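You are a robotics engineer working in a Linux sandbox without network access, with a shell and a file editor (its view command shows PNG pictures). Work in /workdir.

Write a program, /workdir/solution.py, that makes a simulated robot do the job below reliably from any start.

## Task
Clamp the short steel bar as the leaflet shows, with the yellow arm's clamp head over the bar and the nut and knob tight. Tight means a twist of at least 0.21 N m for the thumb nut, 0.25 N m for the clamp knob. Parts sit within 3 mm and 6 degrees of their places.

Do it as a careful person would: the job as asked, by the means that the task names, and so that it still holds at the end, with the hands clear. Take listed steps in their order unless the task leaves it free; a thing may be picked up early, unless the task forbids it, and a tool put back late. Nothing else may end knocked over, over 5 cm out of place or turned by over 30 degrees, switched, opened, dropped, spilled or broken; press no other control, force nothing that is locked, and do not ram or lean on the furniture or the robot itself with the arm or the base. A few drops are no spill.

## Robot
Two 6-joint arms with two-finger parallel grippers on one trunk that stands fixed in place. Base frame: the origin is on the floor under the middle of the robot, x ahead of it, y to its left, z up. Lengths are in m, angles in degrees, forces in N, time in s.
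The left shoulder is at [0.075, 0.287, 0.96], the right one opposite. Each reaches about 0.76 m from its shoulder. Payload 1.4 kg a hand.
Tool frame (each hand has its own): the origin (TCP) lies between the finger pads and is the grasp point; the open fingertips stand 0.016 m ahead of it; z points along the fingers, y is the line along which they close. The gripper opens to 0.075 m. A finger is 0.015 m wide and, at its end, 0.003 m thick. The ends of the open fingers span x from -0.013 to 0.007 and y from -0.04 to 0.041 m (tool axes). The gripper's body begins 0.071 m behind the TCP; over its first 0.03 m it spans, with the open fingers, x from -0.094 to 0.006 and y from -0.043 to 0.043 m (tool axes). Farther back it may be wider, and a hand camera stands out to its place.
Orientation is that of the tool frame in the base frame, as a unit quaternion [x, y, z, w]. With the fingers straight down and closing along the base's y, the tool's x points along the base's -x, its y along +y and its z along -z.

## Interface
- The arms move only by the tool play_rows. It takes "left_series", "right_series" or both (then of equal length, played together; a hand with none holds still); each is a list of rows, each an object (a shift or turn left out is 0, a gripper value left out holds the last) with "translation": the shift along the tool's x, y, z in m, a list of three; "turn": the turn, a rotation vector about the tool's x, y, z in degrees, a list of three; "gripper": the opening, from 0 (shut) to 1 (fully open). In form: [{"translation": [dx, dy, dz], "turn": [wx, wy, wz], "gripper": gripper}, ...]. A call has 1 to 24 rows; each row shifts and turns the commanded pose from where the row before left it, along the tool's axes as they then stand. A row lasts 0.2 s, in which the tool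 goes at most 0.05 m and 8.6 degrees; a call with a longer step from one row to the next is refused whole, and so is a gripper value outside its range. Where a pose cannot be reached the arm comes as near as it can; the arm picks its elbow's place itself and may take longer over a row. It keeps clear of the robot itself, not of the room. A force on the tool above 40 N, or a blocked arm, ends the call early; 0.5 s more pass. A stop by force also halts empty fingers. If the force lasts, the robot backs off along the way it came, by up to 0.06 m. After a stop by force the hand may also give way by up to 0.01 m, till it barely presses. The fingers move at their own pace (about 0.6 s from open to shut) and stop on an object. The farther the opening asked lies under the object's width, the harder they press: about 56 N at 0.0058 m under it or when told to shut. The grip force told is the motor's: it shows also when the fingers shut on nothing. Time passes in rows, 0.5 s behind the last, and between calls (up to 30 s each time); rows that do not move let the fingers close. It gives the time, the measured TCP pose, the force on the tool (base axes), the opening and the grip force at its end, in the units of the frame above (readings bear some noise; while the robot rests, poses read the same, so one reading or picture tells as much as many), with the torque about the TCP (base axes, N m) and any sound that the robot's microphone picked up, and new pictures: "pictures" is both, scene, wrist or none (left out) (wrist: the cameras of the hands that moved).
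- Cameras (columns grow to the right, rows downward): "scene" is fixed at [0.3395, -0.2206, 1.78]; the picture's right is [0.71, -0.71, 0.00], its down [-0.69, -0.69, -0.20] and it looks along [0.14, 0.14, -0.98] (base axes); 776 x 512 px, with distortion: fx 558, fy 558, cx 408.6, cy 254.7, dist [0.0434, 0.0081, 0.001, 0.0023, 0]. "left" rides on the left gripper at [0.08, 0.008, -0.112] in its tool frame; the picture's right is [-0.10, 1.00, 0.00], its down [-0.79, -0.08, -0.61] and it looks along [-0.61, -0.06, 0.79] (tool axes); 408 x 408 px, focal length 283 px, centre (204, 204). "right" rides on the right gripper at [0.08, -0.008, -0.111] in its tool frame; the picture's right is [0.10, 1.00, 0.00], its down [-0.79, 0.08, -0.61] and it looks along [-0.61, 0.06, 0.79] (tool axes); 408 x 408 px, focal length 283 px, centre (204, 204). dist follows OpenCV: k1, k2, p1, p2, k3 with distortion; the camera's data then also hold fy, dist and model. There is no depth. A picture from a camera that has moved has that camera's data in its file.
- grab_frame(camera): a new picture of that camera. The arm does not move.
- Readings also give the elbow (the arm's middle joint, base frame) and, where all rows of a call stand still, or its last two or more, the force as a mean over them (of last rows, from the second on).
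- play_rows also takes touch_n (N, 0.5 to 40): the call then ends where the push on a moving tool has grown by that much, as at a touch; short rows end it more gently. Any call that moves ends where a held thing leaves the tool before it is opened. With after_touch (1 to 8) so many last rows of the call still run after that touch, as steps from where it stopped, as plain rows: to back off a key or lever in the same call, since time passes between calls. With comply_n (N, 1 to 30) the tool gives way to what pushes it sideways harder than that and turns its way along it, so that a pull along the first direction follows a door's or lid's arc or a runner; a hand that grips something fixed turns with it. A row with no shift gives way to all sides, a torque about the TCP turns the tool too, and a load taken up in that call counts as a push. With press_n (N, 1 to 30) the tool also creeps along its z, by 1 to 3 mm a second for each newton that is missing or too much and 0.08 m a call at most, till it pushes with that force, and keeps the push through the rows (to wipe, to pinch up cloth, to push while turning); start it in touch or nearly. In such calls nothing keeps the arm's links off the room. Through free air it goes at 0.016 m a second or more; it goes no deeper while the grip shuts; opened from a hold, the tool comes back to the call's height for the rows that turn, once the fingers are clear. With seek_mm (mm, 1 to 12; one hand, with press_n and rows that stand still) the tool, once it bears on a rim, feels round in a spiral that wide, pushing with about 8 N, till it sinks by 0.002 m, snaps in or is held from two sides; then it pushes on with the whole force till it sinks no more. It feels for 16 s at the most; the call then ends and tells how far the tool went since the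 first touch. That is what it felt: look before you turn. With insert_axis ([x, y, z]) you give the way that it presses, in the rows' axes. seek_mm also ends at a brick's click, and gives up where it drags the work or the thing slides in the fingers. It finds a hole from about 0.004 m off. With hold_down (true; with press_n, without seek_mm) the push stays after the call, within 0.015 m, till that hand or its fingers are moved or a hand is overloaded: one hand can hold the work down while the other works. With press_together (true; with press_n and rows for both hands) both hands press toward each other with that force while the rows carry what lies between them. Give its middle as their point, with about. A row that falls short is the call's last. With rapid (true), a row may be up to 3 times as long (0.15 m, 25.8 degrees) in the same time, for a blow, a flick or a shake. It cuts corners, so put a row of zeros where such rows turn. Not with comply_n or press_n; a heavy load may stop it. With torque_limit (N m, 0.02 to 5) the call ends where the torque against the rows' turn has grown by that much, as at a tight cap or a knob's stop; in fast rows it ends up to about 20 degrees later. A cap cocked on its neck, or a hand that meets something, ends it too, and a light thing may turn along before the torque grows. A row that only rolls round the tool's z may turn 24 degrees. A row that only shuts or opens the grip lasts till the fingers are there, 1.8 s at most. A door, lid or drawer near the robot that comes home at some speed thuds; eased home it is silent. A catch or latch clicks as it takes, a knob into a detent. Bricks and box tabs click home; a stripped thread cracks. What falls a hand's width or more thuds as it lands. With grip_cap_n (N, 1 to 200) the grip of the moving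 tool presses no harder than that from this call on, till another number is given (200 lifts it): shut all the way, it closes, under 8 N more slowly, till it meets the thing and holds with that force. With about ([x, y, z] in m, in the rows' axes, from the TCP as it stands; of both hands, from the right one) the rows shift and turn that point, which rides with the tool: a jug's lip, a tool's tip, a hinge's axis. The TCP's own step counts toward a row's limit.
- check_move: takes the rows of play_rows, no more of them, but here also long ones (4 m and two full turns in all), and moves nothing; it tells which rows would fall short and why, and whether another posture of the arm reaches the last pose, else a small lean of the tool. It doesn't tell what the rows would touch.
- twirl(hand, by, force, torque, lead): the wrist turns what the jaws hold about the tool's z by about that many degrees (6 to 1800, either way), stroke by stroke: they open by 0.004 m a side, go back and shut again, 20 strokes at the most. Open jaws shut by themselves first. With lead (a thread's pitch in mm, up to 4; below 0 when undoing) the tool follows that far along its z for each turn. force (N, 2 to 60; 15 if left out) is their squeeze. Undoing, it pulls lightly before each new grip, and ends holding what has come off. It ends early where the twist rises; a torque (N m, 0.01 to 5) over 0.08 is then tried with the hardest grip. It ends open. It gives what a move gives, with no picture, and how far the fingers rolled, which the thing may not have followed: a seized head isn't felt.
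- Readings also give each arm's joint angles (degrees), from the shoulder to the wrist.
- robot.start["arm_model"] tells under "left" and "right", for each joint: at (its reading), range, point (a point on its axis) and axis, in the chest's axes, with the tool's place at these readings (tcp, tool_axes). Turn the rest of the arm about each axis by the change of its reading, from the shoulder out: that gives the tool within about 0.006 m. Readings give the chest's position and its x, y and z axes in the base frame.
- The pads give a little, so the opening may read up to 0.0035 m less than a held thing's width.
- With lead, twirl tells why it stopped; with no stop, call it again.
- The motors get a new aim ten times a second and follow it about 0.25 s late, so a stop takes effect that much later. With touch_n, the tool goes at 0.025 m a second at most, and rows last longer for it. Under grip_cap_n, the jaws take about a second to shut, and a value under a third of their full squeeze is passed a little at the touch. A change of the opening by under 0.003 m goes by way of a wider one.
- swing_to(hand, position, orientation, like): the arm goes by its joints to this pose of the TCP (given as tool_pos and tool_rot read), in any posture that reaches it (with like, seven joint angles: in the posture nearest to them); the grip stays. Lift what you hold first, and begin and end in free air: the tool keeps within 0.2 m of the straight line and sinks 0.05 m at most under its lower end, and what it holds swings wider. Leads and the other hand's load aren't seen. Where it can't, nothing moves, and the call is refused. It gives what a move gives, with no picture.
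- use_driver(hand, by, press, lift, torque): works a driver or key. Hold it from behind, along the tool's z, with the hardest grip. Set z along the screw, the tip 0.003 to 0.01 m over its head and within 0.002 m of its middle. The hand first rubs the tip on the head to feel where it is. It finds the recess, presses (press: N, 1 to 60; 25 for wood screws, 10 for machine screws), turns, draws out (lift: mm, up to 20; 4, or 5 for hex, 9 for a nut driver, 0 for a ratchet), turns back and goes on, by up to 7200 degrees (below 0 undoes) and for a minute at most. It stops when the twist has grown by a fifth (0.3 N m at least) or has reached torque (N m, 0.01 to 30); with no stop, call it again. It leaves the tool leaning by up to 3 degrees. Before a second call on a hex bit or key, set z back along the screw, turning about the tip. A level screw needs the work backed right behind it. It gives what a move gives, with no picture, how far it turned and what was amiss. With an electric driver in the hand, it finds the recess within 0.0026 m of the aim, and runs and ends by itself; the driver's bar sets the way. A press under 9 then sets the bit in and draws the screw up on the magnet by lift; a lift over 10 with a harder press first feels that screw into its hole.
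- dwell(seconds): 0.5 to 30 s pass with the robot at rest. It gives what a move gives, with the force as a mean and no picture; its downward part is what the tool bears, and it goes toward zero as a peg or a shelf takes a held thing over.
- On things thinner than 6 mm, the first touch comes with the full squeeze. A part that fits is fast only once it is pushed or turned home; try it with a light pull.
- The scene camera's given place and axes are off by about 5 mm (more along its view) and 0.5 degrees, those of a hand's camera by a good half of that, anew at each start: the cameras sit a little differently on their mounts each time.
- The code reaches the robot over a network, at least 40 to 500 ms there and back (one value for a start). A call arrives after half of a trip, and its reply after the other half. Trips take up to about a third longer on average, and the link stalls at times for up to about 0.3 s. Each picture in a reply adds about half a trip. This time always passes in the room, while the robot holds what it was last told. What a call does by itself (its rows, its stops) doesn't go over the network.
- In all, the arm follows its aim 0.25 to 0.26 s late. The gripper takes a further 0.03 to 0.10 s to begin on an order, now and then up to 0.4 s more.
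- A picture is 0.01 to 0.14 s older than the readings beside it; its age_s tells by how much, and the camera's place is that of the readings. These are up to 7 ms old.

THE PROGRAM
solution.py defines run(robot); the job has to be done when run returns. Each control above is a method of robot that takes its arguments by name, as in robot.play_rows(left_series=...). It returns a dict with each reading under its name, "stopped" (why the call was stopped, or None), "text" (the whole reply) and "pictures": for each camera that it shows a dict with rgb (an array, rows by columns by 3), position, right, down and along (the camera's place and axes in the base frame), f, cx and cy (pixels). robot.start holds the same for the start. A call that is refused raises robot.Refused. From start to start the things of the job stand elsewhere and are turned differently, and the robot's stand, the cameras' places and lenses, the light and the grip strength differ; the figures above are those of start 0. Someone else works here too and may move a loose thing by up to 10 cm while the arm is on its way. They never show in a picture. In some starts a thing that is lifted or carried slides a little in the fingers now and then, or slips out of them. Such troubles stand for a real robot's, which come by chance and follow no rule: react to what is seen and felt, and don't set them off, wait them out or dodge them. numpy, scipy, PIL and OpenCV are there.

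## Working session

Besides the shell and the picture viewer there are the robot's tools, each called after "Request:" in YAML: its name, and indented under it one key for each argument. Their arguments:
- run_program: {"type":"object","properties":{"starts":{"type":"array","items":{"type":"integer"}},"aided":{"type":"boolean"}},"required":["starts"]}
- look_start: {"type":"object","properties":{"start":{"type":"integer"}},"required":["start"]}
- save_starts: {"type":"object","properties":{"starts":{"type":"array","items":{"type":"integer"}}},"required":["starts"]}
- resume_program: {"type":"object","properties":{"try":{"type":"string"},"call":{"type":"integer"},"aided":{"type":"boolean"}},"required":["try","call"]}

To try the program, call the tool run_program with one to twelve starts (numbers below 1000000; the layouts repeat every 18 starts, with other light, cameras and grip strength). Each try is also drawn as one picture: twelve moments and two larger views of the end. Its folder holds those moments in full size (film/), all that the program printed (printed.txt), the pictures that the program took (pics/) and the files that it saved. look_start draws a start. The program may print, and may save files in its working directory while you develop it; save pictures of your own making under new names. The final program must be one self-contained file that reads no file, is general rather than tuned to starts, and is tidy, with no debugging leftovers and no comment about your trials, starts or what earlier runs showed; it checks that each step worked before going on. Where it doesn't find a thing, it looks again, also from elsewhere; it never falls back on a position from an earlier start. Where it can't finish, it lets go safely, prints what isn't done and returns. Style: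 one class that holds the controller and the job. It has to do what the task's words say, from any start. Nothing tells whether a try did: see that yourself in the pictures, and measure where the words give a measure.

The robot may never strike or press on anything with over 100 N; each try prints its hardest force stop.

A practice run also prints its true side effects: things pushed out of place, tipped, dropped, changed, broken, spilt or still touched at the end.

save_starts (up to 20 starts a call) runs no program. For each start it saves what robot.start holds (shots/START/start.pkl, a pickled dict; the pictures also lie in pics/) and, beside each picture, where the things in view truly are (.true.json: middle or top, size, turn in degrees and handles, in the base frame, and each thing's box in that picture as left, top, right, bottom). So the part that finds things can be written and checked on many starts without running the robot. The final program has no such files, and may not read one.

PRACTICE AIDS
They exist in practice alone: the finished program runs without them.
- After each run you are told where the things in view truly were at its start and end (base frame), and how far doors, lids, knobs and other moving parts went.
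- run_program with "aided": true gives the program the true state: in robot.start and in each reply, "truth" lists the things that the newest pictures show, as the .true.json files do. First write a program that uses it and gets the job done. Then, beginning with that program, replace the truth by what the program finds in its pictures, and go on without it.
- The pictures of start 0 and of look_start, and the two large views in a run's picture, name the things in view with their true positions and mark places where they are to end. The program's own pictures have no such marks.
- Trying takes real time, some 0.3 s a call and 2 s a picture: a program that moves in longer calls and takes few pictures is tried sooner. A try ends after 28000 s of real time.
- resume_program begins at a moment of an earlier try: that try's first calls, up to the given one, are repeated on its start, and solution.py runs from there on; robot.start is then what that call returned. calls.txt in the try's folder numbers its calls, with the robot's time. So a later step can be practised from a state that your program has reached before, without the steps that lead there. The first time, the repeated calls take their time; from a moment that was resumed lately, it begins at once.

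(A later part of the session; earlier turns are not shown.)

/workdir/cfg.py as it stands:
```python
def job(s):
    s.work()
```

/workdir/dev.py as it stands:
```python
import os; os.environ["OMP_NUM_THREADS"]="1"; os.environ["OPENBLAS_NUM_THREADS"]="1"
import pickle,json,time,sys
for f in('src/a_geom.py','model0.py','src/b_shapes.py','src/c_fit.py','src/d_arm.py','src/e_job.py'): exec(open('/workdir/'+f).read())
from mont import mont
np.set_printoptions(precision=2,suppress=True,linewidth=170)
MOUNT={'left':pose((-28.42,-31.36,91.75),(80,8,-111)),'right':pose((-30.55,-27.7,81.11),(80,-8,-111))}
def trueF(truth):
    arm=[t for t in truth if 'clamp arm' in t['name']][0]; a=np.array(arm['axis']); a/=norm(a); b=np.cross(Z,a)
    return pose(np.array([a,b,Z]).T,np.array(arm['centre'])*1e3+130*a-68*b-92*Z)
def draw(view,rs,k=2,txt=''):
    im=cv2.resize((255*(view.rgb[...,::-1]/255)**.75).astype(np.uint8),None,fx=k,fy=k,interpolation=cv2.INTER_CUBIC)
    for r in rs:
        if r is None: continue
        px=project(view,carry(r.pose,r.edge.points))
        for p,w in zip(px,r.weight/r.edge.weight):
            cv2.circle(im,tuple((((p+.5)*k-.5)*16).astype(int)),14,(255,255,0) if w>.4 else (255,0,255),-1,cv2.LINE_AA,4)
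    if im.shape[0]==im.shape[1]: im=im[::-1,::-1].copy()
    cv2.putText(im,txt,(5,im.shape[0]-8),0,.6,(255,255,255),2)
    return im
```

```bash
cd /workdir && cat harness.py; ls runs/047_start454 runs/047_start454/film
```

```text
"""Development wrapper: logs, overlay pictures, checkpoints.  cfg.py says what to do."""
from dev import *
import functools, traceback
class Proxy:
    def __init__(s, robot, log): s.r=robot; s.start=robot.start; s.Refused=robot.Refused; s.n=0; s.log=log
    def __getattr__(s,k):
        f=getattr(s.r,k)
        def g(**kw):
            try: r=f(**kw)
            except s.Refused as e: s.log(f'REFUSED {k} {e}'); raise
            s.n+=1; s.truth=r.get('truth'); r['_call']=k; r['_kw']=kw; return r
        return g
def fmt(x):
    if isinstance(x,np.ndarray):
        if x.shape==(4,4): return '<%.1f %.1f %.1f y%.0f t%.0f>'%(*x[:3,3],heading(x[:3,0]),np.degrees(np.arccos(min(1,abs(x[2,2])))))
        return str(x.round(1)) if x.size<9 else '[..]'
    if isinstance(x,Record):
        if hasattr(x,'name'): return x.name
        if hasattr(x,'direct'): return f'move({x.hand.name} lean{x.grip.lean} w{x.grip.width} cost{x.cost:.1f} to{fmt(x.target)} {"direct" if x.direct else "relay"})'
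        if hasattr(x,'way'): return f'rake({x.hand.name} cost{x.cost:.1f} way{fmt(x.way)} {fmt(x.tool)})'
        if hasattr(x,'sweep'): return f'stroke({x.hand.name} cost{x.cost:.1f} sweep{x.sweep} {fmt(x.tool)})'
        if hasattr(x,'share'): return 'fit(%.2f %.0f)'%(x.share,getattr(x,'matched',0))
        return 'rec'
    if isinstance(x,float): return '%.2f'%x
    if isinstance(x,(list,tuple)): return '['+','.join(fmt(i) for i in x[:4])+']'
    if callable(x): return 'fn'
    return str(x)
NAMES={'steel bar':'short steel bar','ram':'small ram'}
QUIET={'outward','above','withdraw','descend','take','told_tool','shoulder','misreading','tool','mount','camera','angles','sensitivity','learn','bodies','own_bodies','surroundings','view','masks','sight','leeway','levelled','coverage','try_pose','floor','headings','obstacles','gaps','costs','grasps','play','glide','line','new_hand','part','spot','jaws','slide','load','holding','carried','ways','rest_height','guesses','other','observe','lead','coax','check_grip','lose','base','hops','sits','scrub','move_part','let_go','bring','release','gauge','height','swing','swung','swept','fits_at','steps','work','fit_in','run_down','loosely','perches','approach','route','over_holder','seats','patches'}
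class Dev(BarClamp):
    def __init__(s,robot,verbose=1):
        s.f=open('out.txt','w',buffering=1); s.g=open('replies.txt','w',buffering=1); s.depth=0; s.F=None; s.truth={}; s.verbose=verbose; s.base_n=0; s.t0=time.process_time()
        os.makedirs('dbg',exist_ok=True); os.makedirs('ck',exist_ok=True)
        super().__init__(Proxy(robot,s.log))
    def log(s,*a): print(' '*s.depth+' '.join(fmt(x) for x in a),file=s.f)
    def n(s): return s.robot.n+s.base_n
    def overlay(s,h):
        v=h.view; k=2
        im=cv2.resize((255*(v.rgb[...,::-1]/255)**.75).astype(np.uint8),None,fx=k,fy=k,interpolation=cv2.INTER_CUBIC)
        bs=s.surroundings(h); up=s.camera(h)[2,:3]
        for i,(so,T) in enumerate(bs):
            if not len(so) or so[0].colour=='hand': continue
            try: e=outline(v,so,T,bs[:i]+bs[i+1:],up)
            except Exception: continue
            for p in project(v,carry(T,e.points)): cv2.circle(im,tuple((((p+.5)*k-.5)*16).astype(int)),12,(255,255,0),-1,cv2.LINE_AA,4)
        im=im[::-1,::-1].copy(); cv2.putText(im,f'{s.n()} {h.name}',(5,20),0,.7,(255,255,255),2)
        cv2.imwrite(f'dbg/{s.n():04d}{h.name[0]}.jpg',im)
        s.save(f'v{s.n():04d}{h.name[0]}',h)
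    def take(s,r):
        if hasattr(s,'parts'):
            s.n_=s.robot.n; s.robot.n-=1
            for h in s.hands:
                if h.view is not None: s.overlay(h)
            s.robot.n=s.n_
        super().take(r)
        tr=s.robot.truth if s.robot.n else r.get('truth')
        if tr:
            th=tr['things'] if isinstance(tr,dict) else tr
            if s.F is None and any('clamp arm' in t['name'] and t['now']==0 for t in th): s.F=trueF(th)
            s.truth=th
        if '_call' in r and not r.get('_seen'):
            r['_seen']=True; print('#',s.n(),r['_call'],json.dumps(r['_kw'],default=str)[:3000],'\n',r['text'],file=s.g)
            extra=[l for l in r['text'].split('\n') if 'joints allow' not in l and 'head pan' not in l and 'stops so far' not in l and not l.startswith(('clock','left_','right_','chest')) and l.strip() and 'picture' not in l.lower()]
            kw={k:v for k,v in r['_kw'].items() if k not in('left_series','right_series','pictures','position','orientation','hand','camera')}
            if r['stopped'] or kw or s.verbose>=2 or r['_call'] not in ('play_rows','grab_frame'):
                hn=r['_kw'].get('hand') or r['_kw'].get('camera') or ('left' if 'left_series' in r['_kw'] else 'right'); h=s.hands[hn=='right']
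                s.log(f'#{s.n()} {r["_call"]}',kw or '',s.tool(h),'F',np.array(r[hn+'_wrist_force']),'w%.1f'%h.opening,r['stopped'] or '',' | '.join(extra)[:300])
            elif extra: s.log(f'#{s.n()}',' | '.join(extra)[:200])
        return r
    def true_error(s,part,T):
        """estimate minus truth"""
        if s.F is None: return ''
        c=carry(T,part.kind.middle); ts=[t for t in s.truth if t['name']==NAMES.get(part.name,part.name)]
        if not ts: return ''
        t=min(ts,key=lambda t:norm(carry(inv(s.F),np.array(t['centre'])*1e3)-c)); tc=carry(inv(s.F),np.array(t['centre'])*1e3)
        return 'true %s y%.0f t%d err %s'%(tc.round(1),wrapped(t['yaw']-heading(s.F[:3,0])),t['tilt'],(c-tc).round(1))
    def accept(s,h,p,f):
        super().accept(h,p,f); s.log('=',p,p.pose,'up%.0f sh%.2f cov%.2f ev%.0f'%(np.degrees(np.arccos(p.pose[2,2].clip(-1,1))),f.share,f.cover.share,f.evidence),s.true_error(p,p.pose))
    def play(s,h,path,*a,**k):
        todo=getattr(s,'drops',{})
        if h.held and len(path)>=6 and not k.get('torque_limit') and todo.get(h.held.part.name) and s.rng.random()<.6:
            todo[h.held.part.name]-=1; n=s.rng.integers(3,len(path)+1); poses=frames([h.aim,*path[:n]])[-1]
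            rows=[r for A,B in zip(poses,poses[1:]) for r in rows_between(A,B)][:22]; h.aim=path[n-1]
            rows[-2]['gripper']=1.; s.take(s.robot.play_rows(**{h.name+'_series':rows},pictures='none')); s.anchor(h)
            s.log('FORCED DROP',h.held.part,s.load(h)); s.check_grip(h,False)
        q=h.angles; r=super().play(h,path,*a,**k)
        if getattr(s,'cinching',None) is not None: s.log(f'cinch #{s.n()} M',str(np.array(s.reply[h.name+'_moment'])),'F',np.array(s.reply[h.name+'_wrist_force']),'hd %.1f'%heading(s.tool(h)[:3,1]))
        if s.verbose==1.5: s.log(f'#{s.n()}',s.tool(h)[:3,3],'aim-q',str((path[-1]-h.angles).round(2)),'dq',str((h.angles-q).round(2)),'F',np.array(s.reply[h.name+'_wrist_force']))
        return r
    def lift(s,h):
        todo=getattr(s,'slips',{})
        if todo.get(h.held.part.name):
            todo[h.held.part.name]-=1; s.slide(h,shift(z=HOVER)@s.tool(h))
            s.take(s.robot.play_rows(**{h.name+'_series':[{'gripper':1.},{},{}]},pictures='none'))
            s.log('FORCED SLIP',h.held.part,s.load(h)); s.check_grip(h,False)
        r=super().lift(h); todo=getattr(s,'tumbles',{})
        if r and todo.get(h.held.part.name):
            todo[h.held.part.name]-=1; T=s.tool(h); best=None
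            for a in s.rng.permutation([-80,-65,-50,50,65,80]):
                U=shift(z=10)@T@pose(Y*a)
                if s.costs(h,U[None],30,T[:3,3])[0]<np.inf: best=U; break
            if best is not None: s.slide(h,best)
            s.take(s.robot.play_rows(**{h.name+'_series':[{'gripper':1.},{},{}]},pictures='none'))
            s.log('FORCED TUMBLE',h.held.part,s.load(h)); s.check_grip(h,False)
        return r
    def identify(s,p):
        super().identify(p)
        if p.pose is None: s.log('IDENT PHANTOM',p,p.phantoms[-1],s.true_error(p,shift(*p.phantoms[-1])))
        else: s.log('IDENT',p,p.pose,'up%.0f'%np.degrees(np.arccos(p.pose[2,2].clip(-1,1))),s.true_error(p,p.pose))
    def spot(s,h,p):
        r=super().spot(h,p)
        if p.astray and r: s.log('spot',p,*['%s u%.0f ev%.1f;'%(carry(f.where,p.kind.middle).round(),np.degrees(np.arccos(f.where[2,2].clip(-1,1))),f.evidence) for f in r[:3]])
        return r
    def learn(s,h,f,where,*a):
        t=s.tool(h); super().learn(h,f,where,*a)
        if not a: s.log('fix',f,'tool moved',s.tool(h)[:3,3]-t[:3,3])
    def sight_load(s,h,*a,**k):
        r=super().sight_load(h,*a,**k); T=s.camera(h)@h.held.seen
        s.log('load',T,'inhand',twist_between(inv(h.held.grip.tool),s.mount(h)@h.held.seen),'w%.1f'%h.opening,s.true_error(h.held.part,T)); return r
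    def gauge(s,h,solids,where,axis):
        r=super().gauge(h,solids,where,axis); t=''
        if solids is CARRIAGE: t=[round(x['now']*1e3-130,2) for x in s.truth if 'clamp arm' in x['name']]
        else: t=s.true_error([p for p in s.parts if p.kind.solids is solids][0],r)
        s.log(f'gauge @{s.n()}',where[:3,3],'->',r[:3,3],'MISSED' if r is where else '',t); return r
    def sits(s,h,p,goal):
        r=super().sits(h,p,goal); m=pose(at=p.kind.middle); f=s.sight(h,p.kind.solids,goal,spread(3,2,m),3)
        s.log(f'sits {r} @{s.n()}',f,f and twist_between(goal@m,s.camera(h)@f.pose@m),s.true_error(p,goal)); return r
    def scrub(s,h,goal,depth,*a):
        n=s.n(); r=super().scrub(h,goal,depth,*a); s.log(f'scrub {r} {s.n()-n} steps @{s.n()} depth {depth:.1f}',(s.load(h)-goal)[:3,3]); return r
    def steps(s):
        def go(name,f):
            try: f()
            except Exception as e: s.log('Trouble',e) if isinstance(e,Trouble) else s.log(traceback.format_exc()); print('FAILED',name,e); (s.stand_clear() if getattr(s,'goon',0) else exec('raise'))
            s.mark(name.replace(' ','_'))
        every=[(name,functools.partial(go,name,f)) for name,f in super().steps()]
        return [x for i,x in enumerate(every) if i in getattr(s,'only',range(99))]
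    def cinch(s,part,stroke,seat):
        s.cinching=part; s.log('stroke',stroke.hand,'q',stroke.hand.angles)
        try: return super().cinch(part,stroke,seat)
        finally: s.cinching=None
    def save(s,name,viewer=None):
        def hand(h):
            d=dict(vars(h))
            d['view']=None if h is not viewer else Record(**{k:(v.astype(np.float16) if k=='rgb' else v) for k,v in vars(h.view).items() if k!='masks'})
            if h.held: d['held']=dict(vars(h.held),part=[p is h.held.part for p in s.parts].index(True))
            return d
        d={k:v for k,v in vars(s).items() if k not in('f','g','robot','hands','parts','reply','depth','verbose','t0','frame','cinching','rng')}
        d.update(base_n=s.n(),_hands=[hand(h) for h in s.hands],_parts=[{k:v for k,v in vars(p).items() if k!='kind'} for p in s.parts],_frame=len(s.frame))
        pickle.dump(d,open(f'ck/{name}.pkl','wb'))
    def restore(s,path):
        d=pickle.load(open(path,'rb'))
        for p,q in zip(s.parts,d.pop('_parts')): vars(p).update(q)
        for h,q in zip(s.hands,d.pop('_hands')):
            vars(h).update(q)
            if h.view is not None: h.view.rgb=h.view.rgb.astype(np.float32)
            if h.held: h.held=Record(**dict(q['held'],part=s.parts[q['held']['part']]))
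        n=d.pop("_frame"); d.pop("base",0); vars(s).update(d)
        s.frame=[] if not n else FIXTURE if s.carriage is not None else FIXTURE+carriage_solids(s.station)
    def mark(s,name):
        s.save(name); s.log(f'=== CHECKPOINT {name} call {s.n()} clock {s.reply["clock"]} cpu {time.process_time()-s.t0:.0f}')
def wrap(name,f):
    @functools.wraps(f)
    def g(s,*a,**k):
        s.log(f'>{name}',*a,*[f'{x}={fmt(y)}' for x,y in k.items()],f'@{s.n()}') if name not in BRIEF else None
        s.depth+=1; t=time.process_time()
        try: r=f(s,*a,**k)
        finally: s.depth-=1
        t=time.process_time()-t
        if name in BRIEF:
            if name=='settle': s.log(f'settle {r} @{s.n()}',s.tool(a[0])[:3,3]-a[1][:3,3])
            elif name=='travel': s.log(f'travel @{s.n()}',a[0],a[1],r)
            elif r is False or t>3: s.log(name,*a[1:2],r,f'@{s.n()} {t:.1f}s')
        elif r is not None or t>3: s.log(f'<{name}',r,f'{t:.1f}s')
        return r
    return g
BRIEF={'settle','travel','accept','sight_fixture','sight_fingers','track','sight_load','scan','anchor','park'}
for name,f in vars(BarClamp).items():
    if callable(f) and not isinstance(f,staticmethod) and not name.startswith('_') and name not in QUIET: setattr(Dev,name,wrap(name,getattr(Dev,name)))
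def offline(path):
    class R: start=pickle.load(open('/workdir/shots/0/start.pkl','rb')); Refused=Exception
    cwd=os.getcwd(); os.makedirs('/tmp/off',exist_ok=True); os.chdir('/tmp/off'); s=Dev(R()); os.chdir(cwd); s.f=sys.stdout
    if path: s.restore(path)
    return s
def run(robot):
    g=dict(globals()); exec(open('/workdir/cfg.py').read(),g)
    start=robot.start
    if g.get('RESUME'):
        class R:
            start=pickle.load(open('/workdir/shots/0/start.pkl','rb')); Refused=robot.Refused
            def __getattr__(s,k): return getattr(robot,k)
        s=Dev(R(),g.get('VERBOSE',1)); s.restore(g['RESUME']); s.reply=start
    else: s=Dev(robot,g.get('VERBOSE',1))
    try: g['job'](s)
    except Exception: s.log(traceback.format_exc()); print(traceback.format_exc().strip().split("\n")[-1][:200])
    for h in s.hands:
        if h.view is not None: s.overlay(h)
    s.mark('end')
runs/047_start454:
calls.txt
ck
dbg
film
film.png
out.txt
pics
printed.txt
replies.txt
solution.py

runs/047_start454/film:
00_0s.png
01_53s.png
02_106s.png
03_215s.png
04_334s.png
05_531s.png
06_776s.png
07_956s.png
08_1179s.png
09_1529s.png
10_1882s.png
11_2302s.png
```

```bash
cd /workdir && sed -n '684,1030p' runs/047_start454/out.txt | cut -c1-190 | grep -v "^ *fix " | awk 'NR<110 || (NR>128)' | head -230
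```

```text
=== CHECKPOINT ram_in_the_clamp_head call 456 clock 967.2 cpu 113
>screw_on clamp knob <0.7 0.0 113.6 y0 t0> 106.30 @456
 >install clamp knob <0.7 0.0 113.6 y0 t0> fn sweep=80 @456
  >search clamp knob @456
  >plan clamp knob <0.7 0.0 113.6 y0 t0> 80 22 @456
  <plan move(right lean45 w40 cost4.3 to<0.7 0.0 113.6 y-150 t0> direct) 0.2s
  >pick clamp knob move(right lean45 w40 cost4.3 to<0.7 0.0 113.6 y-150 t0> direct) @456
   travel @457 right <109.0 63.0 73.6 y-120 t45> True
     = clamp knob <113.2 69.3 0.0 y-0 t0> up0 sh0.43 cov0.99 ev18 true [112.5  68.7  14. ] y-28 t0 err [ 0.6  0.6 -0.3]
   settle True @458 [-1.3 -0.7  2.9]
     = clamp knob <113.5 70.0 0.0 y-0 t0> up0 sh0.38 cov0.99 ev11 true [112.5  68.7  14. ] y-28 t0 err [ 1.   1.3 -0.3]
   settle False @468 [-0.7 -1.3  2.5]
     = clamp knob <114.6 72.0 0.0 y-0 t0> up0 sh0.32 cov0.87 ev5 true [112.5  68.7  14. ] y-28 t0 err [ 2.   3.3 -0.3]
   settle False @473 [-3.1 -3.9  3.1]
   #474 play_rows {'grip_cap_n': 200} <111.0 64.9 29.1 y-120 t44> F [-0.9 -0.8  0.1] w44.2 stopped in row 1 (right hand): the force on the tool passed its limit at 40 N (the readings are fro
   >lift right @474
     #476 play_rows {'grip_cap_n': 200} <110.3 62.0 85.7 y-119 t43> F [-0.8  0.2 -3.7] w74.9  
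  >search clamp knob @477
   >look_at [113.9  68.    0. ] 300 skip=0 @477
    travel @478 right <104.4 -29.7 144.9 y-91 t30> True
     spot clamp knob [114.  70.  14.] u0 ev14.5; [111.  63.  20.] u90 ev6.9; [115.  59.  20.] u90 ev5.5;
      = clamp knob <114.4 69.9 0.1 y-0 t0> up0 sh0.52 cov0.93 ev15 true [114.7  69.4  14. ] y-27 t0 err [-0.2  0.5 -0.3]
   <look_at right 1.1s
   >identify clamp knob @478
    >look_at [114.4  69.9  13.7] 200 scan=False bearing=-20.36 @478
     travel @479 right <106.5 46.6 91.7 y-91 t30> True
    <look_at right 0.3s
    >look_at [114.4  69.9  13.7] 200 scan=False bearing=39.64 @479
     travel @480 right <106.5 46.6 91.7 y-91 t30> True
    <look_at right 0.3s
    >look_at [114.4  69.9  13.7] 200 scan=False bearing=99.64 @480
     travel @481 right <106.5 46.6 91.7 y-91 t30> True
    <look_at right 0.3s
    IDENT clamp knob <114.6 69.8 0.1 y-0 t0> up0 true [114.7  69.4  14. ] y-27 t0 err [-0.   0.4 -0.3]
  <search None 3.3s
  >plan clamp knob <0.7 0.0 113.6 y0 t0> 80 22 @481
  <plan move(right lean40 w40 cost4.4 to<0.7 0.0 113.6 y-150 t0> direct) 0.2s
  >pick clamp knob move(right lean40 w40 cost4.4 to<0.7 0.0 113.6 y-150 t0> direct) @481
   travel @482 right <115.7 63.6 74.2 y-80 t40> True
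     = clamp knob <114.4 69.9 0.1 y-0 t0> up0 sh0.46 cov0.99 ev24 true [114.7  69.4  14. ] y-27 t0 err [-0.2  0.4 -0.3]
   settle False @491 [-4.6 -9.8 -5.6]
     = clamp knob <114.4 70.5 0.1 y-0 t0> up0 sh0.42 cov0.95 ev14 true [114.7  69.4  14. ] y-27 t0 err [-0.2  1.1 -0.3]
   settle False @501 [-3.  -7.1 -1. ]
     = clamp knob <114.4 70.4 0.1 y-0 t0> up0 sh0.45 cov0.90 ev14 true [114.7  69.4  14. ] y-27 t0 err [-0.2  1.  -0.3]
   settle False @506 [-3.6 -7.1 -1.5]
   #507 play_rows {'grip_cap_n': 200} <112.7 57.1 28.0 y-80 t39> F [-2.  -2.   2.4] w38.1  
   >lift right @507
     load <109.7 65.7 54.7 y-169 t2> inhand [-2.1  0.   0.   0.3 -7.4  1.6] w38.1 true [111.1  64.5  67. ] y-28 t1 err [-1.   1.4  1.3]
   <lift True 0.3s
  <pick True 1.8s
  >start_thread right <0.7 0.0 113.6 y-150 t0> @508
   travel @509 right <7.3 -10.8 171.7 y-60 t38> True
    load <5.3 -6.6 157.9 y-149 t1> inhand [-1.8  0.3  0.   0.2 -7.4  1.3] w38.1 true [  6.5  -7.7 171. ] y-8 t2 err [-1.   1.4  0.5]
   >poise right <0.7 0.0 117.6 y-150 t0> @509
    settle False @518 [-0.4 -4.5  6.4]
     load <-0.3 -6.0 124.0 y-149 t1> inhand [-1.7  0.2  0.   0.6 -7.1  1.3] w38.0 true [  0.1  -5.5 137. ] y-8 t2 err [-0.3 -0.1  0.7]
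    settle False @527 [-0.6 -5.4  4.1]
   scrub False 7 steps @534 depth 0.5 [-0.3 -6.2  8.9]
    load <-0.1 -12.8 156.5 y134 t3> inhand [-2.4  0.4  0.   0.4 -7.4  1.2] w38.4 true [ -0.6 -11.9 170. ] y-86 t5 err [ 0.7 -0.3  0.1]
   >poise right <1.5 -1.1 117.6 y-150 t0> @537
    settle False @546 [ 0.9 -4.3  9.6]
     load <2.4 -6.0 128.2 y-149 t2> inhand [-1.6  0.3 -0.   0.4 -7.1  1.3] w37.8 true [  3.6  -6.2 142. ] y-9 t2 err [-1.3  0.6 -0.2]
    settle False @555 [-0.5 -3.4  4.7]
   scrub False 7 steps @562 depth 0.5 [-0.8 -9.1 20.7]
    load <0.6 -12.7 167.5 y134 t3> inhand [-2.2  0.3 -0.   0.4 -7.2  1.3] w38.4 true [  0.1 -12.6 181. ] y-86 t5 err [0.7 0.6 0.1]
   >poise right <-0.1 1.1 117.6 y-150 t0> @565
    settle False @574 [-0.5 -5.5  6.1]
     load <-1.4 -5.6 123.5 y-149 t2> inhand [-1.9  0.1  0.   0.3 -7.2  1.3] w38.4 true [ -0.6  -4.8 137. ] y-9 t2 err [-0.7 -0.3  0.2]
    settle False @583 [-1.  -5.9  7.4]
   scrub False 7 steps @590 depth 0.5 [-1.4 -8.8 17. ]
    load <1.7 -9.7 165.4 y133 t3> inhand [-2.1  0.2  0.   0.4 -7.2  1.1] w38.4 true [  0.8  -9.1 179. ] y-87 t5 err [ 1.2  0.1 -0. ]
   >poise right <-0.1 -0.6 117.6 y-150 t0> @593
    settle False @602 [ 0.1 -4.3  7.7]
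     load <-0.4 -5.5 125.5 y-149 t1> inhand [-1.9  0.2 -0.   0.4 -7.1  1.2] w37.8 true [  0.1  -5.5 139. ] y-10 t2 err [-0.4  0.3  0.1]
    settle False @611 [-0.1 -4.8  6.6]
   scrub False 7 steps @618 depth 0.5 [ -0.2 -10.7  17.9]
    load <0.4 -12.3 168.7 y134 t3> inhand [-2.1  0.5 -0.   0.5 -7.   1.2] w37.8 true [ -0.6 -11.9 182. ] y-87 t4 err [1.2 0.3 0.3]
   >poise right <1.5 0.6 117.6 y-150 t0> @621
    settle False @630 [-1.1 -5.6  6.7]
     load <-0.1 -5.5 124.7 y-149 t1> inhand [-2.2  0.2 -0.   0.4 -7.1  1. ] w37.8 true [  0.8  -4.8 138. ] y-10 t1 err [-0.7 -0.4  0.3]
    settle False @639 [-1.3 -5.2  5.3]
   scrub False 7 steps @646 depth 0.5 [-0.4 -6.6 15.2]
    load <1.2 -9.7 166.0 y134 t3> inhand [-2.2  0.3 -0.   0.5 -7.1  1.1] w37.8 true [  0.8  -9.1 179. ] y-87 t4 err [ 0.8 -0.1  0.6]
   >poise right <2.3 -2.3 117.6 y-150 t0> @649
    settle False @658 [ 1.1 -4.3  9.2]
     load <3.0 -7.2 128.1 y-149 t2> inhand [-1.3  0.2 -0.   0.5 -6.7  1.2] w37.8 true [  3.6  -7.7 141. ] y-10 t1 err [-0.6  0.9  0.7]
    settle False @667 [ 0.1 -2.8  5.5]
   scrub False 7 steps @674 depth 0.5 [-0.4 -8.4 24. ]
    load <4.2 -9.6 172.2 y134 t3> inhand [-2.3  0.2 -0.   0.4 -7.2  1. ] w38.0 true [  2.9  -9.8 186. ] y-88 t4 err [ 1.4  0.7 -0.2]
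   >poise right <-0.9 2.3 117.6 y-150 t0> @677
    settle False @686 [-0.6 -5.9  8.8]
     load <-2.1 -5.3 126.7 y-149 t3> inhand [-1.2  0.2  0.   0.6 -6.6  1.2] w38.0 true [ -2.   -4.8 140. ] y-11 t2 err [-0.1  0.2  0.3]
    settle False @695 [-1.  -6.   7.4]
   scrub False 7 steps @702 depth 0.5 [-0.5 -7.6 17.7]
    load <-2.7 -6.8 165.6 y134 t2> inhand [-2.3  0.4 -0.   0.5 -7.1  0.9] w38.0 true [ -4.1  -7.  179. ] y-88 t3 err [1.6 0.7 0.2]
   >poise right <2.3 -0.6 117.6 y-150 t0> @705
    settle False @714 [-0.3 -4.2  8.2]
     load <1.8 -5.7 126.4 y-149 t2> inhand [-1.3  0.2 -0.   0.4 -6.6  1.1] w38.0 true [  2.9  -5.5 140. ] y-11 t1 err [-1.2  0.3  0. ]
    settle False @723 [-1.4 -4.3  7.9]
   scrub False 7 steps @730 depth 0.5 [ 1.2 -5.1 40.8]
    load <1.6 -5.6 190.1 y133 t2> inhand [-2.5  0.3 -0.   0.5 -7.2  0.8] w38.0 true [  0.1  -5.5 204. ] y-89 t3 err [ 1.7  0.4 -0.3]
   >poise right <-0.9 0.6 117.6 y-150 t0> @733
    settle False @742 [-0.9 -4.3  7.3]
     load <-1.9 -5.4 125.4 y-149 t3> inhand [-0.8  0.4 -0.   0.5 -6.6  1.2] w38.0 true [ -1.3  -5.5 138. ] y-11 t1 err [-0.8  0.7  1. ]
    settle False @751 [-1.5 -4.9  7.8]
   scrub False 7 steps @758 depth 0.5 [-0.6 -5.6 27. ]
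    load <-1.2 -8.1 175.1 y133 t2> inhand [-2.3  0.3 -0.   0.5 -7.1  0.8] w38.0 true [ -2.7  -8.4 188. ] y-89 t2 err [1.6 0.6 0.8]
   >poise right <3.1 -3.4 117.6 y-150 t0> @761
    settle False @770 [ 1.  -1.8 10.7]
      load <110.9 62.7 0.9 y-170 t1> inhand [-2.3 -0.  -0.   0.4 -6.9  0.7] w37.9 true [110.4  62.3  15. ] y-32 t1 err [ 0.7  0.5 -0.5]
     settle False @838 [-3.4 -6.2 -2. ]
    >bear right <114.4 70.4 0.1 y-170 t0> @838
      load <110.8 61.8 0.9 y-170 t2> inhand [-2.4  0.  -0.   0.4 -6.9  0.6] w37.9 true [110.4  60.9  15. ] y-32 t2 err [ 0.6  1.3 -0.5]
   #845 play_rows {'grip_cap_n': 200} <113.2 42.9 36.4 y-80 t34> F [-4.2 -1.2 -0.9] w57.5  
  >search clamp knob @846
  >plan clamp knob <0.7 0.0 113.6 y0 t0> 80 22 @846
  <plan move(right lean50 w40 cost6.8 to<0.7 0.0 113.6 y-150 t0> direct) 11.8s
  >pick clamp knob move(right lean50 w40 cost6.8 to<0.7 0.0 113.6 y-150 t0> direct) @846
   travel @847 right <114.8 56.6 74.0 y-61 t49> True
     = clamp knob <102.9 56.7 0.9 y-170 t2> up2 sh0.32 cov0.89 ev8 true [111.1  47.5  14. ] y-31 t0 err [-8.   9.6  0.5]
   settle False @856 [-4.6 -8.7  0.5]
   track clamp knob False @857 0.2s
  <pick False 1.1s
  >search clamp knob @858
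   >look_at [102.9  56.7   0. ] 300 skip=0 @858
    travel @859 right <94.4 -41.1 144.9 y-91 t30> True
     spot clamp knob [110.  47.  14.] u0 ev18.1; [110.  36.  20.] u90 ev7.4; [111.  46.  14.] u180 ev6.8;
      = clamp knob <110.5 47.3 0.0 y0 t0> up0 sh0.56 cov0.92 ev18 true [110.4  46.8  14. ] y-31 t0 err [ 0.1  0.5 -0.3]
   <look_at right 0.9s
   >identify clamp knob @859
    >look_at [110.5  47.3  13.7] 200 scan=False bearing=-21.75 @859
     travel @860 right <89.3 34.7 91.7 y-132 t30> True
    <look_at right 0.4s
    >look_at [110.5  47.3  13.7] 200 scan=False bearing=38.25 @860
     travel @861 right <89.3 34.7 91.7 y-132 t30> True
    <look_at right 0.2s
    >look_at [110.5  47.3  13.7] 200 scan=False bearing=98.25 @861
     travel @862 right <102.4 24.0 91.7 y-92 t30> True
    <look_at right 0.4s
    IDENT clamp knob <110.5 47.4 0.0 y0 t0> up0 true [110.4  46.8  14. ] y-31 t0 err [ 0.1  0.6 -0.3]
  <search None 3.6s
  >plan clamp knob <0.7 0.0 113.6 y0 t0> 80 22 @862
  <plan move(right lean30 w40 cost5.6 to<0.7 0.0 113.6 y-150 t0> direct) 0.2s
  >pick clamp knob move(right lean30 w40 cost5.6 to<0.7 0.0 113.6 y-150 t0> direct) @862
   travel @863 right <109.6 42.1 75.2 y-100 t30> True
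     = clamp knob <110.6 47.1 0.0 y-0 t0> up0 sh0.50 cov0.99 ev28 true [110.4  46.8  14. ] y-31 t0 err [ 0.2  0.3 -0.3]
   settle False @872 [-4.1 -8.3 -3.9]
     = clamp knob <110.7 46.7 0.0 y-0 t0> up0 sh0.39 cov0.99 ev16 true [110.4  46.8  14. ] y-31 t0 err [ 0.3 -0.1 -0.3]
   settle False @882 [-1.6 -5.6 -0.5]
     = clamp knob <110.7 46.9 0.0 y-0 t0> up0 sh0.45 cov1.00 ev22 true [110.4  46.8  14. ] y-31 t0 err [ 0.3  0.1 -0.3]
   settle False @887 [-1.8 -5.2 -0.2]
   #888 play_rows {'grip_cap_n': 200} <108.5 36.9 29.9 y-99 t29> F [4.7 1.3 1.7] w38.3  
   >lift right @888
     load <110.4 42.5 55.2 y172 t1> inhand [-2.  -0.1  0.   0.6 -6.2  0.9] w38.3 true [110.4  42.5  68. ] y-29 t2 err [-0.   0.3  0.8]
   <lift True 0.4s
  <pick True 2.4s
  >start_thread right <0.7 0.0 113.6 y-150 t0> @889
   travel @890 right <6.4 -8.9 173.2 y-60 t28> True
    load <6.8 -6.6 160.1 y-149 t3> inhand [ 0.1  0.   0.   0.3 -5.5  1.4] w38.3 true [  6.5  -6.2 173. ] y10 t1 err [0.1 0.4 0.7]
   >poise right <0.7 0.0 117.6 y-150 t0> @890
    settle False @899 [ 0.3 -5.8  6.5]
     load <0.2 -6.2 124.0 y-149 t1> inhand [-0.5  0.   0.   0.4 -5.7  1.3] w38.3 true [  0.8  -6.2 137. ] y11 t1 err [-0.6  0.2  0.6]
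    settle False @908 [-1.2 -5.7  4.4]
   scrub False 7 steps @915 depth 0.5 [-0.9 -6.5 12.1]
    load <4.5 -12.5 158.0 y133 t2> inhand [-2.2 -0.   0.   0.6 -6.3  0.8] w38.3 true [  3.6 -11.9 171. ] y-67 t3 err [ 1.  -0.1  0.7]
   >poise right <1.5 -1.1 117.6 y-150 t0> @918
    settle False @927 [ 0.2 -4.6  7.4]
     load <1.3 -6.6 125.9 y-149 t3> inhand [-0.2 -0.1  0.   0.4 -5.6  1.4] w38.3 true [  1.5  -5.5 139. ] y11 t1 err [-0.4 -0.4  0.6]
    settle False @936 [-0.2 -4.8  6. ]
   scrub False 7 steps @943 depth 0.5 [-1.  -5.  12.1]
    load <5.2 -13.6 156.7 y133 t2> inhand [-2.1  0.1  0.   0.7 -6.2  0.8] w38.1 true [  5.1 -13.3 170. ] y-66 t3 err [0.1 0.2 0.3]
   >poise right <-0.1 1.1 117.6 y-150 t0> @946
    settle False @955 [ 0.  -6.3  6.2]
     load <0.1 -6.3 124.2 y-149 t3> inhand [-0.7 -0.1  0.   0.4 -5.7  1.2] w38.1 true [  0.1  -5.5 137. ] y11 t1 err [-0.1 -0.1  0.8]
    settle False @964 [-0.6 -6.   6.1]
   scrub False 7 steps @971 depth 0.5 [ 2.5 -1.7 45.9]
    load <3.3 -7.7 194.5 y134 t1> inhand [-2.5  0.1  0.   0.5 -6.6  0.8] w37.8 true [  2.2  -7.7 208. ] y-65 t2 err [1.  0.2 0.1]
   >poise right <-0.1 -0.6 117.6 y-150 t0> @974
    settle False @983 [ 0.5 -4.9  7.2]
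     load <0.4 -6.6 125.6 y-149 t3> inhand [-0.2 -0.   0.   0.4 -5.7  1.4] w37.8 true [  0.1  -5.5 138. ] y13 t1 err [ 0.1 -0.4  1.2]
    settle False @992 [ 0.4 -5.5  7.1]
   scrub False 7 steps @999 depth 0.5 [ 0.  -5.4 17. ]
    load <2.4 -10.3 161.7 y133 t1> inhand [-2.5 -0.1  0.   0.6 -6.5  0.8] w37.8 true [  1.5  -9.8 175. ] y-65 t2 err [ 0.8 -0.2  0.3]
   >poise right <1.5 0.6 117.6 y-150 t0> @1002
    settle False @1011 [ 0.1 -5.7  8. ]
     load <1.6 -6.5 126.2 y-149 t4> inhand [-0.2 -0.1  0.   0.4 -5.7  1.3] w37.8 true [  1.5  -5.5 139. ] y13 t2 err [-0.1 -0.1  0.8]
    settle False @1020 [-0.5 -4.6  7.8]
   scrub False 7 steps @1027 depth 0.5 [ 0.9 -1.2 35.5]
    load <5.9 -6.9 184.9 y133 t1> inhand [-2.1 -0.1 -0.   0.5 -6.4  0.8] w37.8 true [  5.1  -6.2 198. ] y-65 t2 err [ 0.8 -0.4  0.6]
   >poise right <2.3 -2.3 117.6 y-150 t0> @1030
    settle False @1039 [ 0.6 -3.4  9.4]
     load <2.8 -6.8 127.4 y-149 t2> inhand [-0.4  0.   0.   0.4 -5.7  1.3] w37.8 true [  2.9  -5.5 140. ] y13 t1 err [-0.4 -0.7  1. ]
    settle False @1048 [-0.1 -3.8  7.6]
   scrub False 7 steps @1055 depth 0.5 [-0.5 -4.7 37.2]
    load <6.8 -10.6 188.9 y133 t1> inhand [-2.1  0.   0.   0.5 -6.3  0.8] w37.8 true [  6.5 -10.5 202. ] y-64 t2 err [0.4 0.1 0.5]
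   >poise right <-0.9 2.3 117.6 y-150 t0> @1058
    settle False @1067 [ 0.7 -5.2  9.3]
     load <-0.5 -4.0 127.2 y-149 t3> inhand [-0.5 -0.1  0.   0.4 -5.7  1.2] w37.8 true [ -0.6  -3.4 140. ] y14 t1 err [-0.1  0.   0.8]
    settle False @1076 [-0.9 -5.2  9. ]
   scrub False 7 steps @1083 depth 0.5 [ 0.1 -5.  32.5]
    load <1.5 -5.3 184.3 y134 t1> inhand [-2.3 -0.1  0.   0.5 -6.3  0.7] w37.8 true [  0.8  -4.8 198. ] y-64 t2 err [ 0.7 -0.2 -0. ]
   >poise right <2.3 -0.6 117.6 y-150 t0> @1086
    settle False @1095 [ 0.2 -4.8  9.2]
     load <2.8 -6.5 127.3 y-149 t3> inhand [-0.7 -0.2  0.   0.4 -5.8  1. ] w37.8 true [  2.9  -5.5 141. ] y14 t1 err [-0.3 -0.3 -0.1]
    settle False @1104 [-0.2 -4.9  9.5]
   scrub False 7 steps @1111 depth 0.5 [ 1.6  0.2 65.3]
    load <4.8 -8.1 214.0 y134 t2> inhand [-2.4  0.   0.   0.5 -6.4  0.6] w37.7 true [  3.6  -7.7 228. ] y-64 t3 err [ 1.1  0.  -0.4]
   >poise right <-0.9 0.6 117.6 y-150 t0> @1114
    settle False @1123 [ 0.3 -3.9 10.8]
     load <-0.8 -4.8 129.0 y-149 t3> inhand [ 0.1  0.1  0.   0.5 -5.5  1.1] w37.7 true [ -0.6  -3.4 142. ] y14 t1 err [-0.5 -0.6  0.6]
    settle False @1132 [-0.6 -5.5  7.3]
   scrub False 7 steps @1139 depth 0.5 [ 1.2 -2.9 36.9]
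    load <2.4 -7.0 187.1 y134 t1> inhand [-2.3 -0.   0.   0.6 -6.3  0.5] w37.7 true [  1.5  -7.  201. ] y-64 t2 err [ 0.8  0.1 -0.3]
   >poise right <3.1 -3.4 117.6 y-150 t0> @1142
    settle False @1151 [ 1.6 -3.9 10.7]
     load <5.0 -8.4 128.7 y-149 t3> inhand [-0.6  0.1  0.   0.5 -5.7  0.9] w37.7 true [  5.1  -7.7 142. ] y14 t2 err [-0.4 -0.1  0.3]
    settle False @1160 [ 0.2 -3.3 12.3]
   scrub False 7 steps @1167 depth 0.5 [-1.1  0.1 79.7]
    load <9.7 -6.1 228.7 y134 t1> inhand [-2.3 -0.2  0.   0.5 -6.3  0.5] w37.7 true [  8.6  -5.5 242. ] y-63 t2 err [ 1.1 -0.3  0.3]
   >poise right <-1.7 3.4 117.6 y-150 t0> @1170
    settle False @1179 [ 2.  -3.5 12.4]
     load <0.1 -1.2 130.7 y-149 t3> inhand [ 0.1  0.2  0.   0.5 -5.5  1. ] w37.7 true [  0.8  -0.6 144. ] y14 t2 err [-1.1  0.   0.3]
    settle False @1188 [ 1.4 -3.2 12.9]
   scrub False 7 steps @1195 depth 0.5 [ 1.3  1.7 93.4]
    load <5.3 1.1 240.7 y133 t1> inhand [-2.3 -0.1  0.   0.5 -6.3  0.4] w37.7 true [  4.4   1.5 254. ] y-64 t2 err [ 0.8 -0.3  0.3]
  >put_back right @1198
   >lift right @1198
    #1199 right hand out of reach, approached as far as the arm can: row 1 (row 1: joint 4 at its end (1 is at the shoulder); short by 0.008 m and 1.0 degrees)
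     #1200 swing_to  <17.1 10.4 260.3 y-58 t30> F [ 0.9  1.1 -1.2] w37.7  
     load <10.4 18.1 228.0 y-148 t0> inhand [ 0.1  0.1  0.   0.4 -5.6  0.9] w37.7 true [  9.3  13.6 239. ] y15 t2 err [1.1 4.6 2.6]
```

```bash
cd /workdir && sed -n '28,72p;478,563p' runs/047_start454/out.txt | cut -c1-190 | grep -v "^ *fix "
```

```text
 >search thumb nut @4
 >search clamp knob @4
 >rake clamp knob @4
  >rake_plan clamp knob @4
  <rake_plan rake(right cost9.7 way[-11.3 -64.   -0. ] <128.5 143.3 40.0 y180 t50>) 3.4s
    travel @5 left <-466.4 148.9 286.3 y-111 t9> True
  travel @6 right <128.5 143.3 85.0 y180 t50> True
    = clamp knob <124.8 123.2 0.0 y-0 t0> up0 sh0.54 cov0.97 ev20 true [123.9 122.4  14. ] y-28 t0 err [ 1.   0.8 -0.3]
  settle True @9 [-0.8 -0.5  0.3]
    = clamp knob <125.3 124.0 0.0 y-0 t0> up0 sh0.50 cov0.96 ev16 true [123.9 122.4  14. ] y-28 t0 err [ 1.4  1.6 -0.3]
  settle True @16 [0.8 0.3 0.1]
    = clamp knob <125.5 124.2 0.0 y-0 t0> up0 sh0.49 cov0.95 ev15 true [123.9 122.4  14. ] y-28 t0 err [ 1.6  1.7 -0.3]
  settle True @17 [ 0.6 -0.4 -0.4]
 <rake None 5.3s
 >search clamp knob @20
  >look_at [114.2  60.2   0. ] 300 skip=0 @20
   travel @21 right <70.9 -27.9 144.9 y-112 t30> True
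    spot clamp knob [113.  69.  14.] u0 ev8.3; [107.  62.  20.] u90 ev3.5;
     = clamp knob <113.2 69.4 0.0 y0 t0> up0 sh0.57 cov0.77 ev8 true [112.5  68.7  14. ] y-28 t0 err [ 0.6  0.7 -0.3]
  <look_at right 0.8s
  >identify clamp knob @21
   >look_at [113.2  69.4  13.7] 200 scan=False bearing=-20.44 @21
      travel @22 right <97.1 -413.6 283.9 y-163 t5> True
    travel @23 left <76.8 36.3 79.1 y-148 t50> True
   <look_at left 0.4s
   spot clamp knob [115.  70.  14.] u0 ev9.3; [116.  70.  14.] u180 ev8.2;
   >look_at [113.2  69.4  13.7] 200 scan=False bearing=39.62 @23
      travel @24 left <-468.0 148.9 286.4 y-111 t9> True
    travel @25 right <92.8 38.0 86.4 y-111 t40> True
   <look_at right 0.5s
   >look_at [113.2  69.4  13.7] 200 scan=False bearing=99.66 @25
    travel @26 right <105.2 46.1 91.7 y-91 t30> True
   <look_at right 0.4s
   IDENT clamp knob <112.4 68.8 0.0 y-0 t0> up0 true [112.5  68.7  14. ] y-28 t0 err [-0.2  0.1 -0.3]
  <identify None 3.2s
 <search None 4.0s
<gather None 9.5s
=== CHECKPOINT parts_within_reach call 26 clock 75.4 cpu 15
 >search steel bar @323
 >plan steel bar <0.0 -2.0 30.4 y0 t0> 0 22 @323
 <plan move(right lean-160 w25 cost1.4 to<-0.0 -2.0 55.4 y180 t0> direct) 0.1s
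 >pick steel bar move(right lean-160 w25 cost1.4 to<-0.0 -2.0 55.4 y180 t0> direct) @323
  travel @324 right <-244.6 5.8 72.2 y-90 t20> True
    = steel bar <-244.7 10.9 7.7 y-0 t0> up0 sh0.42 cov0.84 ev19 true [-243.8   10.7   20. ] y0 t4 err [-0.9  0.2  0.2]
  settle True @327 [ 1.1 -1.4 -0.2]
    = steel bar <-244.6 10.9 7.7 y-0 t0> up0 sh0.38 cov0.80 ev15 true [-243.8   10.7   20. ] y0 t4 err [-0.7  0.2  0.2]
  settle True @330 [ 0.9 -0.1  0.9]
    = steel bar <-244.7 11.1 7.7 y-0 t0> up0 sh0.35 cov0.76 ev12 true [-243.8   10.7   20. ] y0 t4 err [-0.8  0.4  0.2]
  settle True @331 [ 0.7 -0.5  0.7]
  #332 play_rows {'grip_cap_n': 200} <-243.9 6.4 27.8 y-90 t20> F [2.1 4.7 1.5] w24.4  
  >lift right @332
    #334 play_rows {'grip_cap_n': 200} <-249.5 20.1 97.7 y-90 t24> F [-3.3 -7.5 -2.2] w74.9  
  spot steel bar [-257.   12.   20.] u0 ev22.1; [-259.   20.   13.] u0 ev5.3;
   = steel bar <-257.0 11.6 7.7 y15 t0> up0 sh0.52 cov1.00 ev22 true [-254.5    5.8   23. ] y11 t58 err [-2.6  5.9 -2.8]
 >search steel bar @335
  >identify steel bar @335
   >look_at [-257.    11.6   20.2] 200 scan=False bearing=12.36 @335
      travel @336 right <100.0 -410.5 283.2 y-163 t5> True
    travel @337 left <-263.4 0.8 101.1 y-163 t20> True
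   <look_at left 0.7s
   spot steel bar [-253.    6.   20.] u0 ev12.5; [-248.   10.   13.] u0 ev3.0;
   >look_at [-257.    11.6   20.2] 200 scan=False bearing=72.38 @337
    travel @338 left <-250.8 0.7 101.1 y-103 t20> True
   <look_at left 0.5s
   spot steel bar [-254.    7.   20.] u0 ev20.2; [-255.   22.   13.] u0 ev6.2;
   >look_at [-257.    11.6   20.2] 200 scan=False bearing=132.38 @338
      travel @339 left <-467.9 149.7 285.8 y-111 t9> True
    travel @340 right <-248.8 -11.6 98.2 y-53 t30> True
   <look_at right 0.6s
   spot steel bar [-257.    6.   20.] u0 ev18.7; [-262.    9.   13.] u0 ev8.4;
   IDENT steel bar <-254.3 6.6 7.7 y14 t0> up0 true [-254.5    5.8   23. ] y11 t58 err [ 0.2  0.8 -2.8]
  <identify None 4.6s
 <search None 4.6s
 >plan steel bar <0.0 -2.0 30.4 y0 t0> 0 22 @340
 <plan move(left lean-5 w25 cost3.2 to<2.2 -2.0 30.6 y0 t10> direct) 0.1s
 >pick steel bar move(left lean-5 w25 cost3.2 to<2.2 -2.0 30.6 y0 t10> direct) @340
    travel @341 right <100.2 -410.9 283.8 y-163 t5> True
  travel @342 left <-254.1 5.8 73.3 y-76 t5> True
    = steel bar <-255.9 8.5 7.7 y15 t0> up0 sh0.36 cov0.99 ev16 true [-254.5    5.8   23. ] y11 t58 err [-1.4  2.8 -2.8]
  settle True @346 [ 1.2 -0.3 -0.8]
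    = steel bar <-255.3 6.9 7.7 y15 t0> up0 sh0.34 cov0.99 ev15 true [-254.5    5.8   23. ] y11 t58 err [-0.8  1.1 -2.8]
  settle True @355 [ 0.2 -0.9  0.2]
    = steel bar <-255.3 7.2 7.7 y15 t0> up0 sh0.31 cov0.98 ev11 true [-254.5    5.8   23. ] y11 t58 err [-0.8  1.5 -2.8]
  settle True @356 [-0.2 -0.1  0.2]
  #357 play_rows {'grip_cap_n': 200} <-255.2 6.2 28.7 y-75 t5> F [-1.4  1.   0.4] w24.0  
  >lift left @357
    load <-256.1 5.4 48.0 y-165 t1> inhand [-0.5  0.   0.1 -0.4  0.7 -0.4] w24.0 true [-255.2    5.1   63. ] y11 t57 err [-0.7  0.4 -2.5]
  <lift True 0.3s
 <pick True 2.4s
 >lay_bar left <2.2 -2.0 30.6 y0 t10> @358
  travel @360 left <-1.1 3.9 81.4 y91 t11> True
   load <-0.8 -3.5 53.6 y-1 t10> inhand [-0.7 -0.  -0.2 -0.5  0.8 -0.3] w24.0 true [-2.  -3.4 68. ] y177 t49 err [-0.8  0.2 -2.1]
  >poise left <2.2 4.0 34.6 y0 t10> 1 @360
   settle True @368 [-1.2 -0.2 -0.5]
    load <-0.1 2.8 33.2 y-0 t10> inhand [-0.8 -0.  -0.2 -0.3  0.8 -0.3] w24.0 true [-2.   2.2 48. ] y178 t49 err [-0.2  0.6 -2.5]
   settle True @370 [-0.4  0.  -0.3]
  >poise left <2.2 -2.0 33.6 y0 t10> @370
   settle True @374 [-1.1  0.1 -1.5]
    load <-0.3 -1.7 31.7 y0 t10> inhand [-0.8 -0.  -0.2 -0.4  0.9 -0.3] w24.0 true [-2.7 -1.3 46. ] y179 t48 err [ 0.3 -0.4 -1.9]
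   settle True @380 [-0.1  0.5 -1.5]
  >bear left <2.2 -2.0 30.6 y0 t10> @380
    load <2.6 -1.8 28.7 y0 t10> inhand [-0.8 -0.  -0.2 -0.3  0.9 -0.3] w24.0 true [ 0.1 -1.3 43. ] y179 t48 err [ 0.2 -0.5 -2. ]
 <lay_bar None 3.6s
 #384 play_rows {'grip_cap_n': 200} <0.7 -1.9 48.9 y91 t12> F [ 3.1 -2.1  1.5] w43.5  
 >confirm left steel bar <2.2 -2.0 30.6 y0 t10> @385
  sits True @385 fit(0.65 88) [-1.9  0.7  0.4  0.1  0.7 -0.4] true [ 0.1 -1.3 43. ] y-180 t48 err [-0.1 -0.7 -0.1]
 <confirm True 0.6s
<install None 15.4s
=== CHECKPOINT bar_in_the_vees_at_the_stop call 385 clock 844.6 cpu 97
```

```bash
cd /workdir && D=runs/047_start454 ./m 3 0.6 457 458 468 473 475 477 2>&1 | tail -2; ls runs/047_start454/dbg | awk -F. '$1>"0455" && $1<"0483"' | tr '\n' ' '; grep -A22 "^# 474 " runs/047_start454/replies.txt | cut -c1-400; grep -A22 "^# 473 " runs/047_start454/replies.txt | cut -c1-400
```

```text
ls: cannot access 'runs/047_start454/dbg/0468*.jpg': No such file or directory
ls: cannot access 'runs/047_start454/dbg/0473*.jpg': No such file or directory
0456r.jpg 0457r.jpg 0459r.jpg 0469r.jpg 0475r.jpg 0477r.jpg 0478r.jpg 0479r.jpg 0480r.jpg 0481r.jpg 0482r.jpg # 474 play_rows {"right_series": [{"gripper": 0.0}], "pictures": "none", "grip_cap_n": 200} 
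 clock: 992.0
left_tool_pos: [0.27, 0.3958, 1.0219]
left_tool_rot: [-0.216, 0.974, 0.017, 0.061]
left_wrist_force: [0.5, -0.4, 1.2]
left_mean force: [0.89, -0.27, 0.3]
left_moment: [0.0, -0.02, 0.01]
left_width: 0.0435
left_grip_force: 0.1
left_joint angles: [-24.4, -5.3, 0.0, 99.3, 78.8, 90.4, 0.6]
left_elbow: [0.0573, 0.2981, 1.2222]
right_tool_pos: [0.6149, -0.0567, 0.7774]
right_tool_rot: [-0.129, 0.906, 0.039, 0.401]
right_wrist_force: [-0.9, -0.8, 0.1]
right_mean force: [-14.24, -8.05, 9.01]
right_moment: [0.03, -0.1, -0.01]
right_width: 0.0442
right_grip_force: 0.0
right_joint angles: [25.7, 57.8, 0.0, 76.5, -1.3, 98.8, 5.6]
right_elbow: [0.2807, -0.1936, 1.0996]
right joints allow a turn about the tool's z of: [110.0, -120.0]
chest position: [-0.0001, 0.0001, 0.9601]
chest axes: [[1.0, 0.0, 0.0], [0.0, 1.0, 0.0], [0.0, 0.0, 1.0]]
# 473 play_rows {"right_series": [{"turn": [0.14798487347548175, 0.7964202061166453, -0.10911537804946736], "translation": [0.006690505779868289, 0.0006199839230112616, 0.0010918970306621532]}, {"turn": [-0.32113503049246284, -1.4659682759326413, 0.14950543540020572], "translation": [-0.012176598043263055, -0.00027212004579354245, -0.002277190251586717]}, {"turn": [0.1365233367760763, 0.6287948832
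 clock: 991.0
left_tool_pos: [0.2699, 0.3957, 1.0219]
left_tool_rot: [-0.216, 0.974, 0.016, 0.062]
left_wrist_force: [1.0, 0.3, -0.1]
left_moment: [0.04, -0.01, -0.01]
left_width: 0.0435
left_grip_force: 0.0
left_joint angles: [-24.4, -5.4, 0.0, 99.3, 78.8, 90.4, 0.6]
left_elbow: [0.0573, 0.2981, 1.2222]
right_tool_pos: [0.6098, -0.0536, 0.7798]
right_tool_rot: [-0.135, 0.907, 0.041, 0.396]
right_wrist_force: [-13.7, -7.3, 8.9]
right_moment: [0.94, -0.87, 0.81]
right_width: 0.0617
right_grip_force: 0.0
right_joint angles: [26.1, 57.1, 0.0, 76.9, -0.3, 98.5, 5.4]
right_elbow: [0.2769, -0.1954, 1.1059]
right joints allow a turn about the tool's z of: [110.0, -120.0]
chest position: [-0.0005, -0.0001, 0.9601]
chest axes: [[1.0, 0.0, 0.0005], [0.0, 1.0, 0.0002], [-0.0005, -0.0002, 1.0]]
head pan, tilt: [8.7, 62.7]
# 474 play_rows {"right_series": [{"gripper": 0.0}], "pictures": "none", "grip_cap_n": 200} 
```

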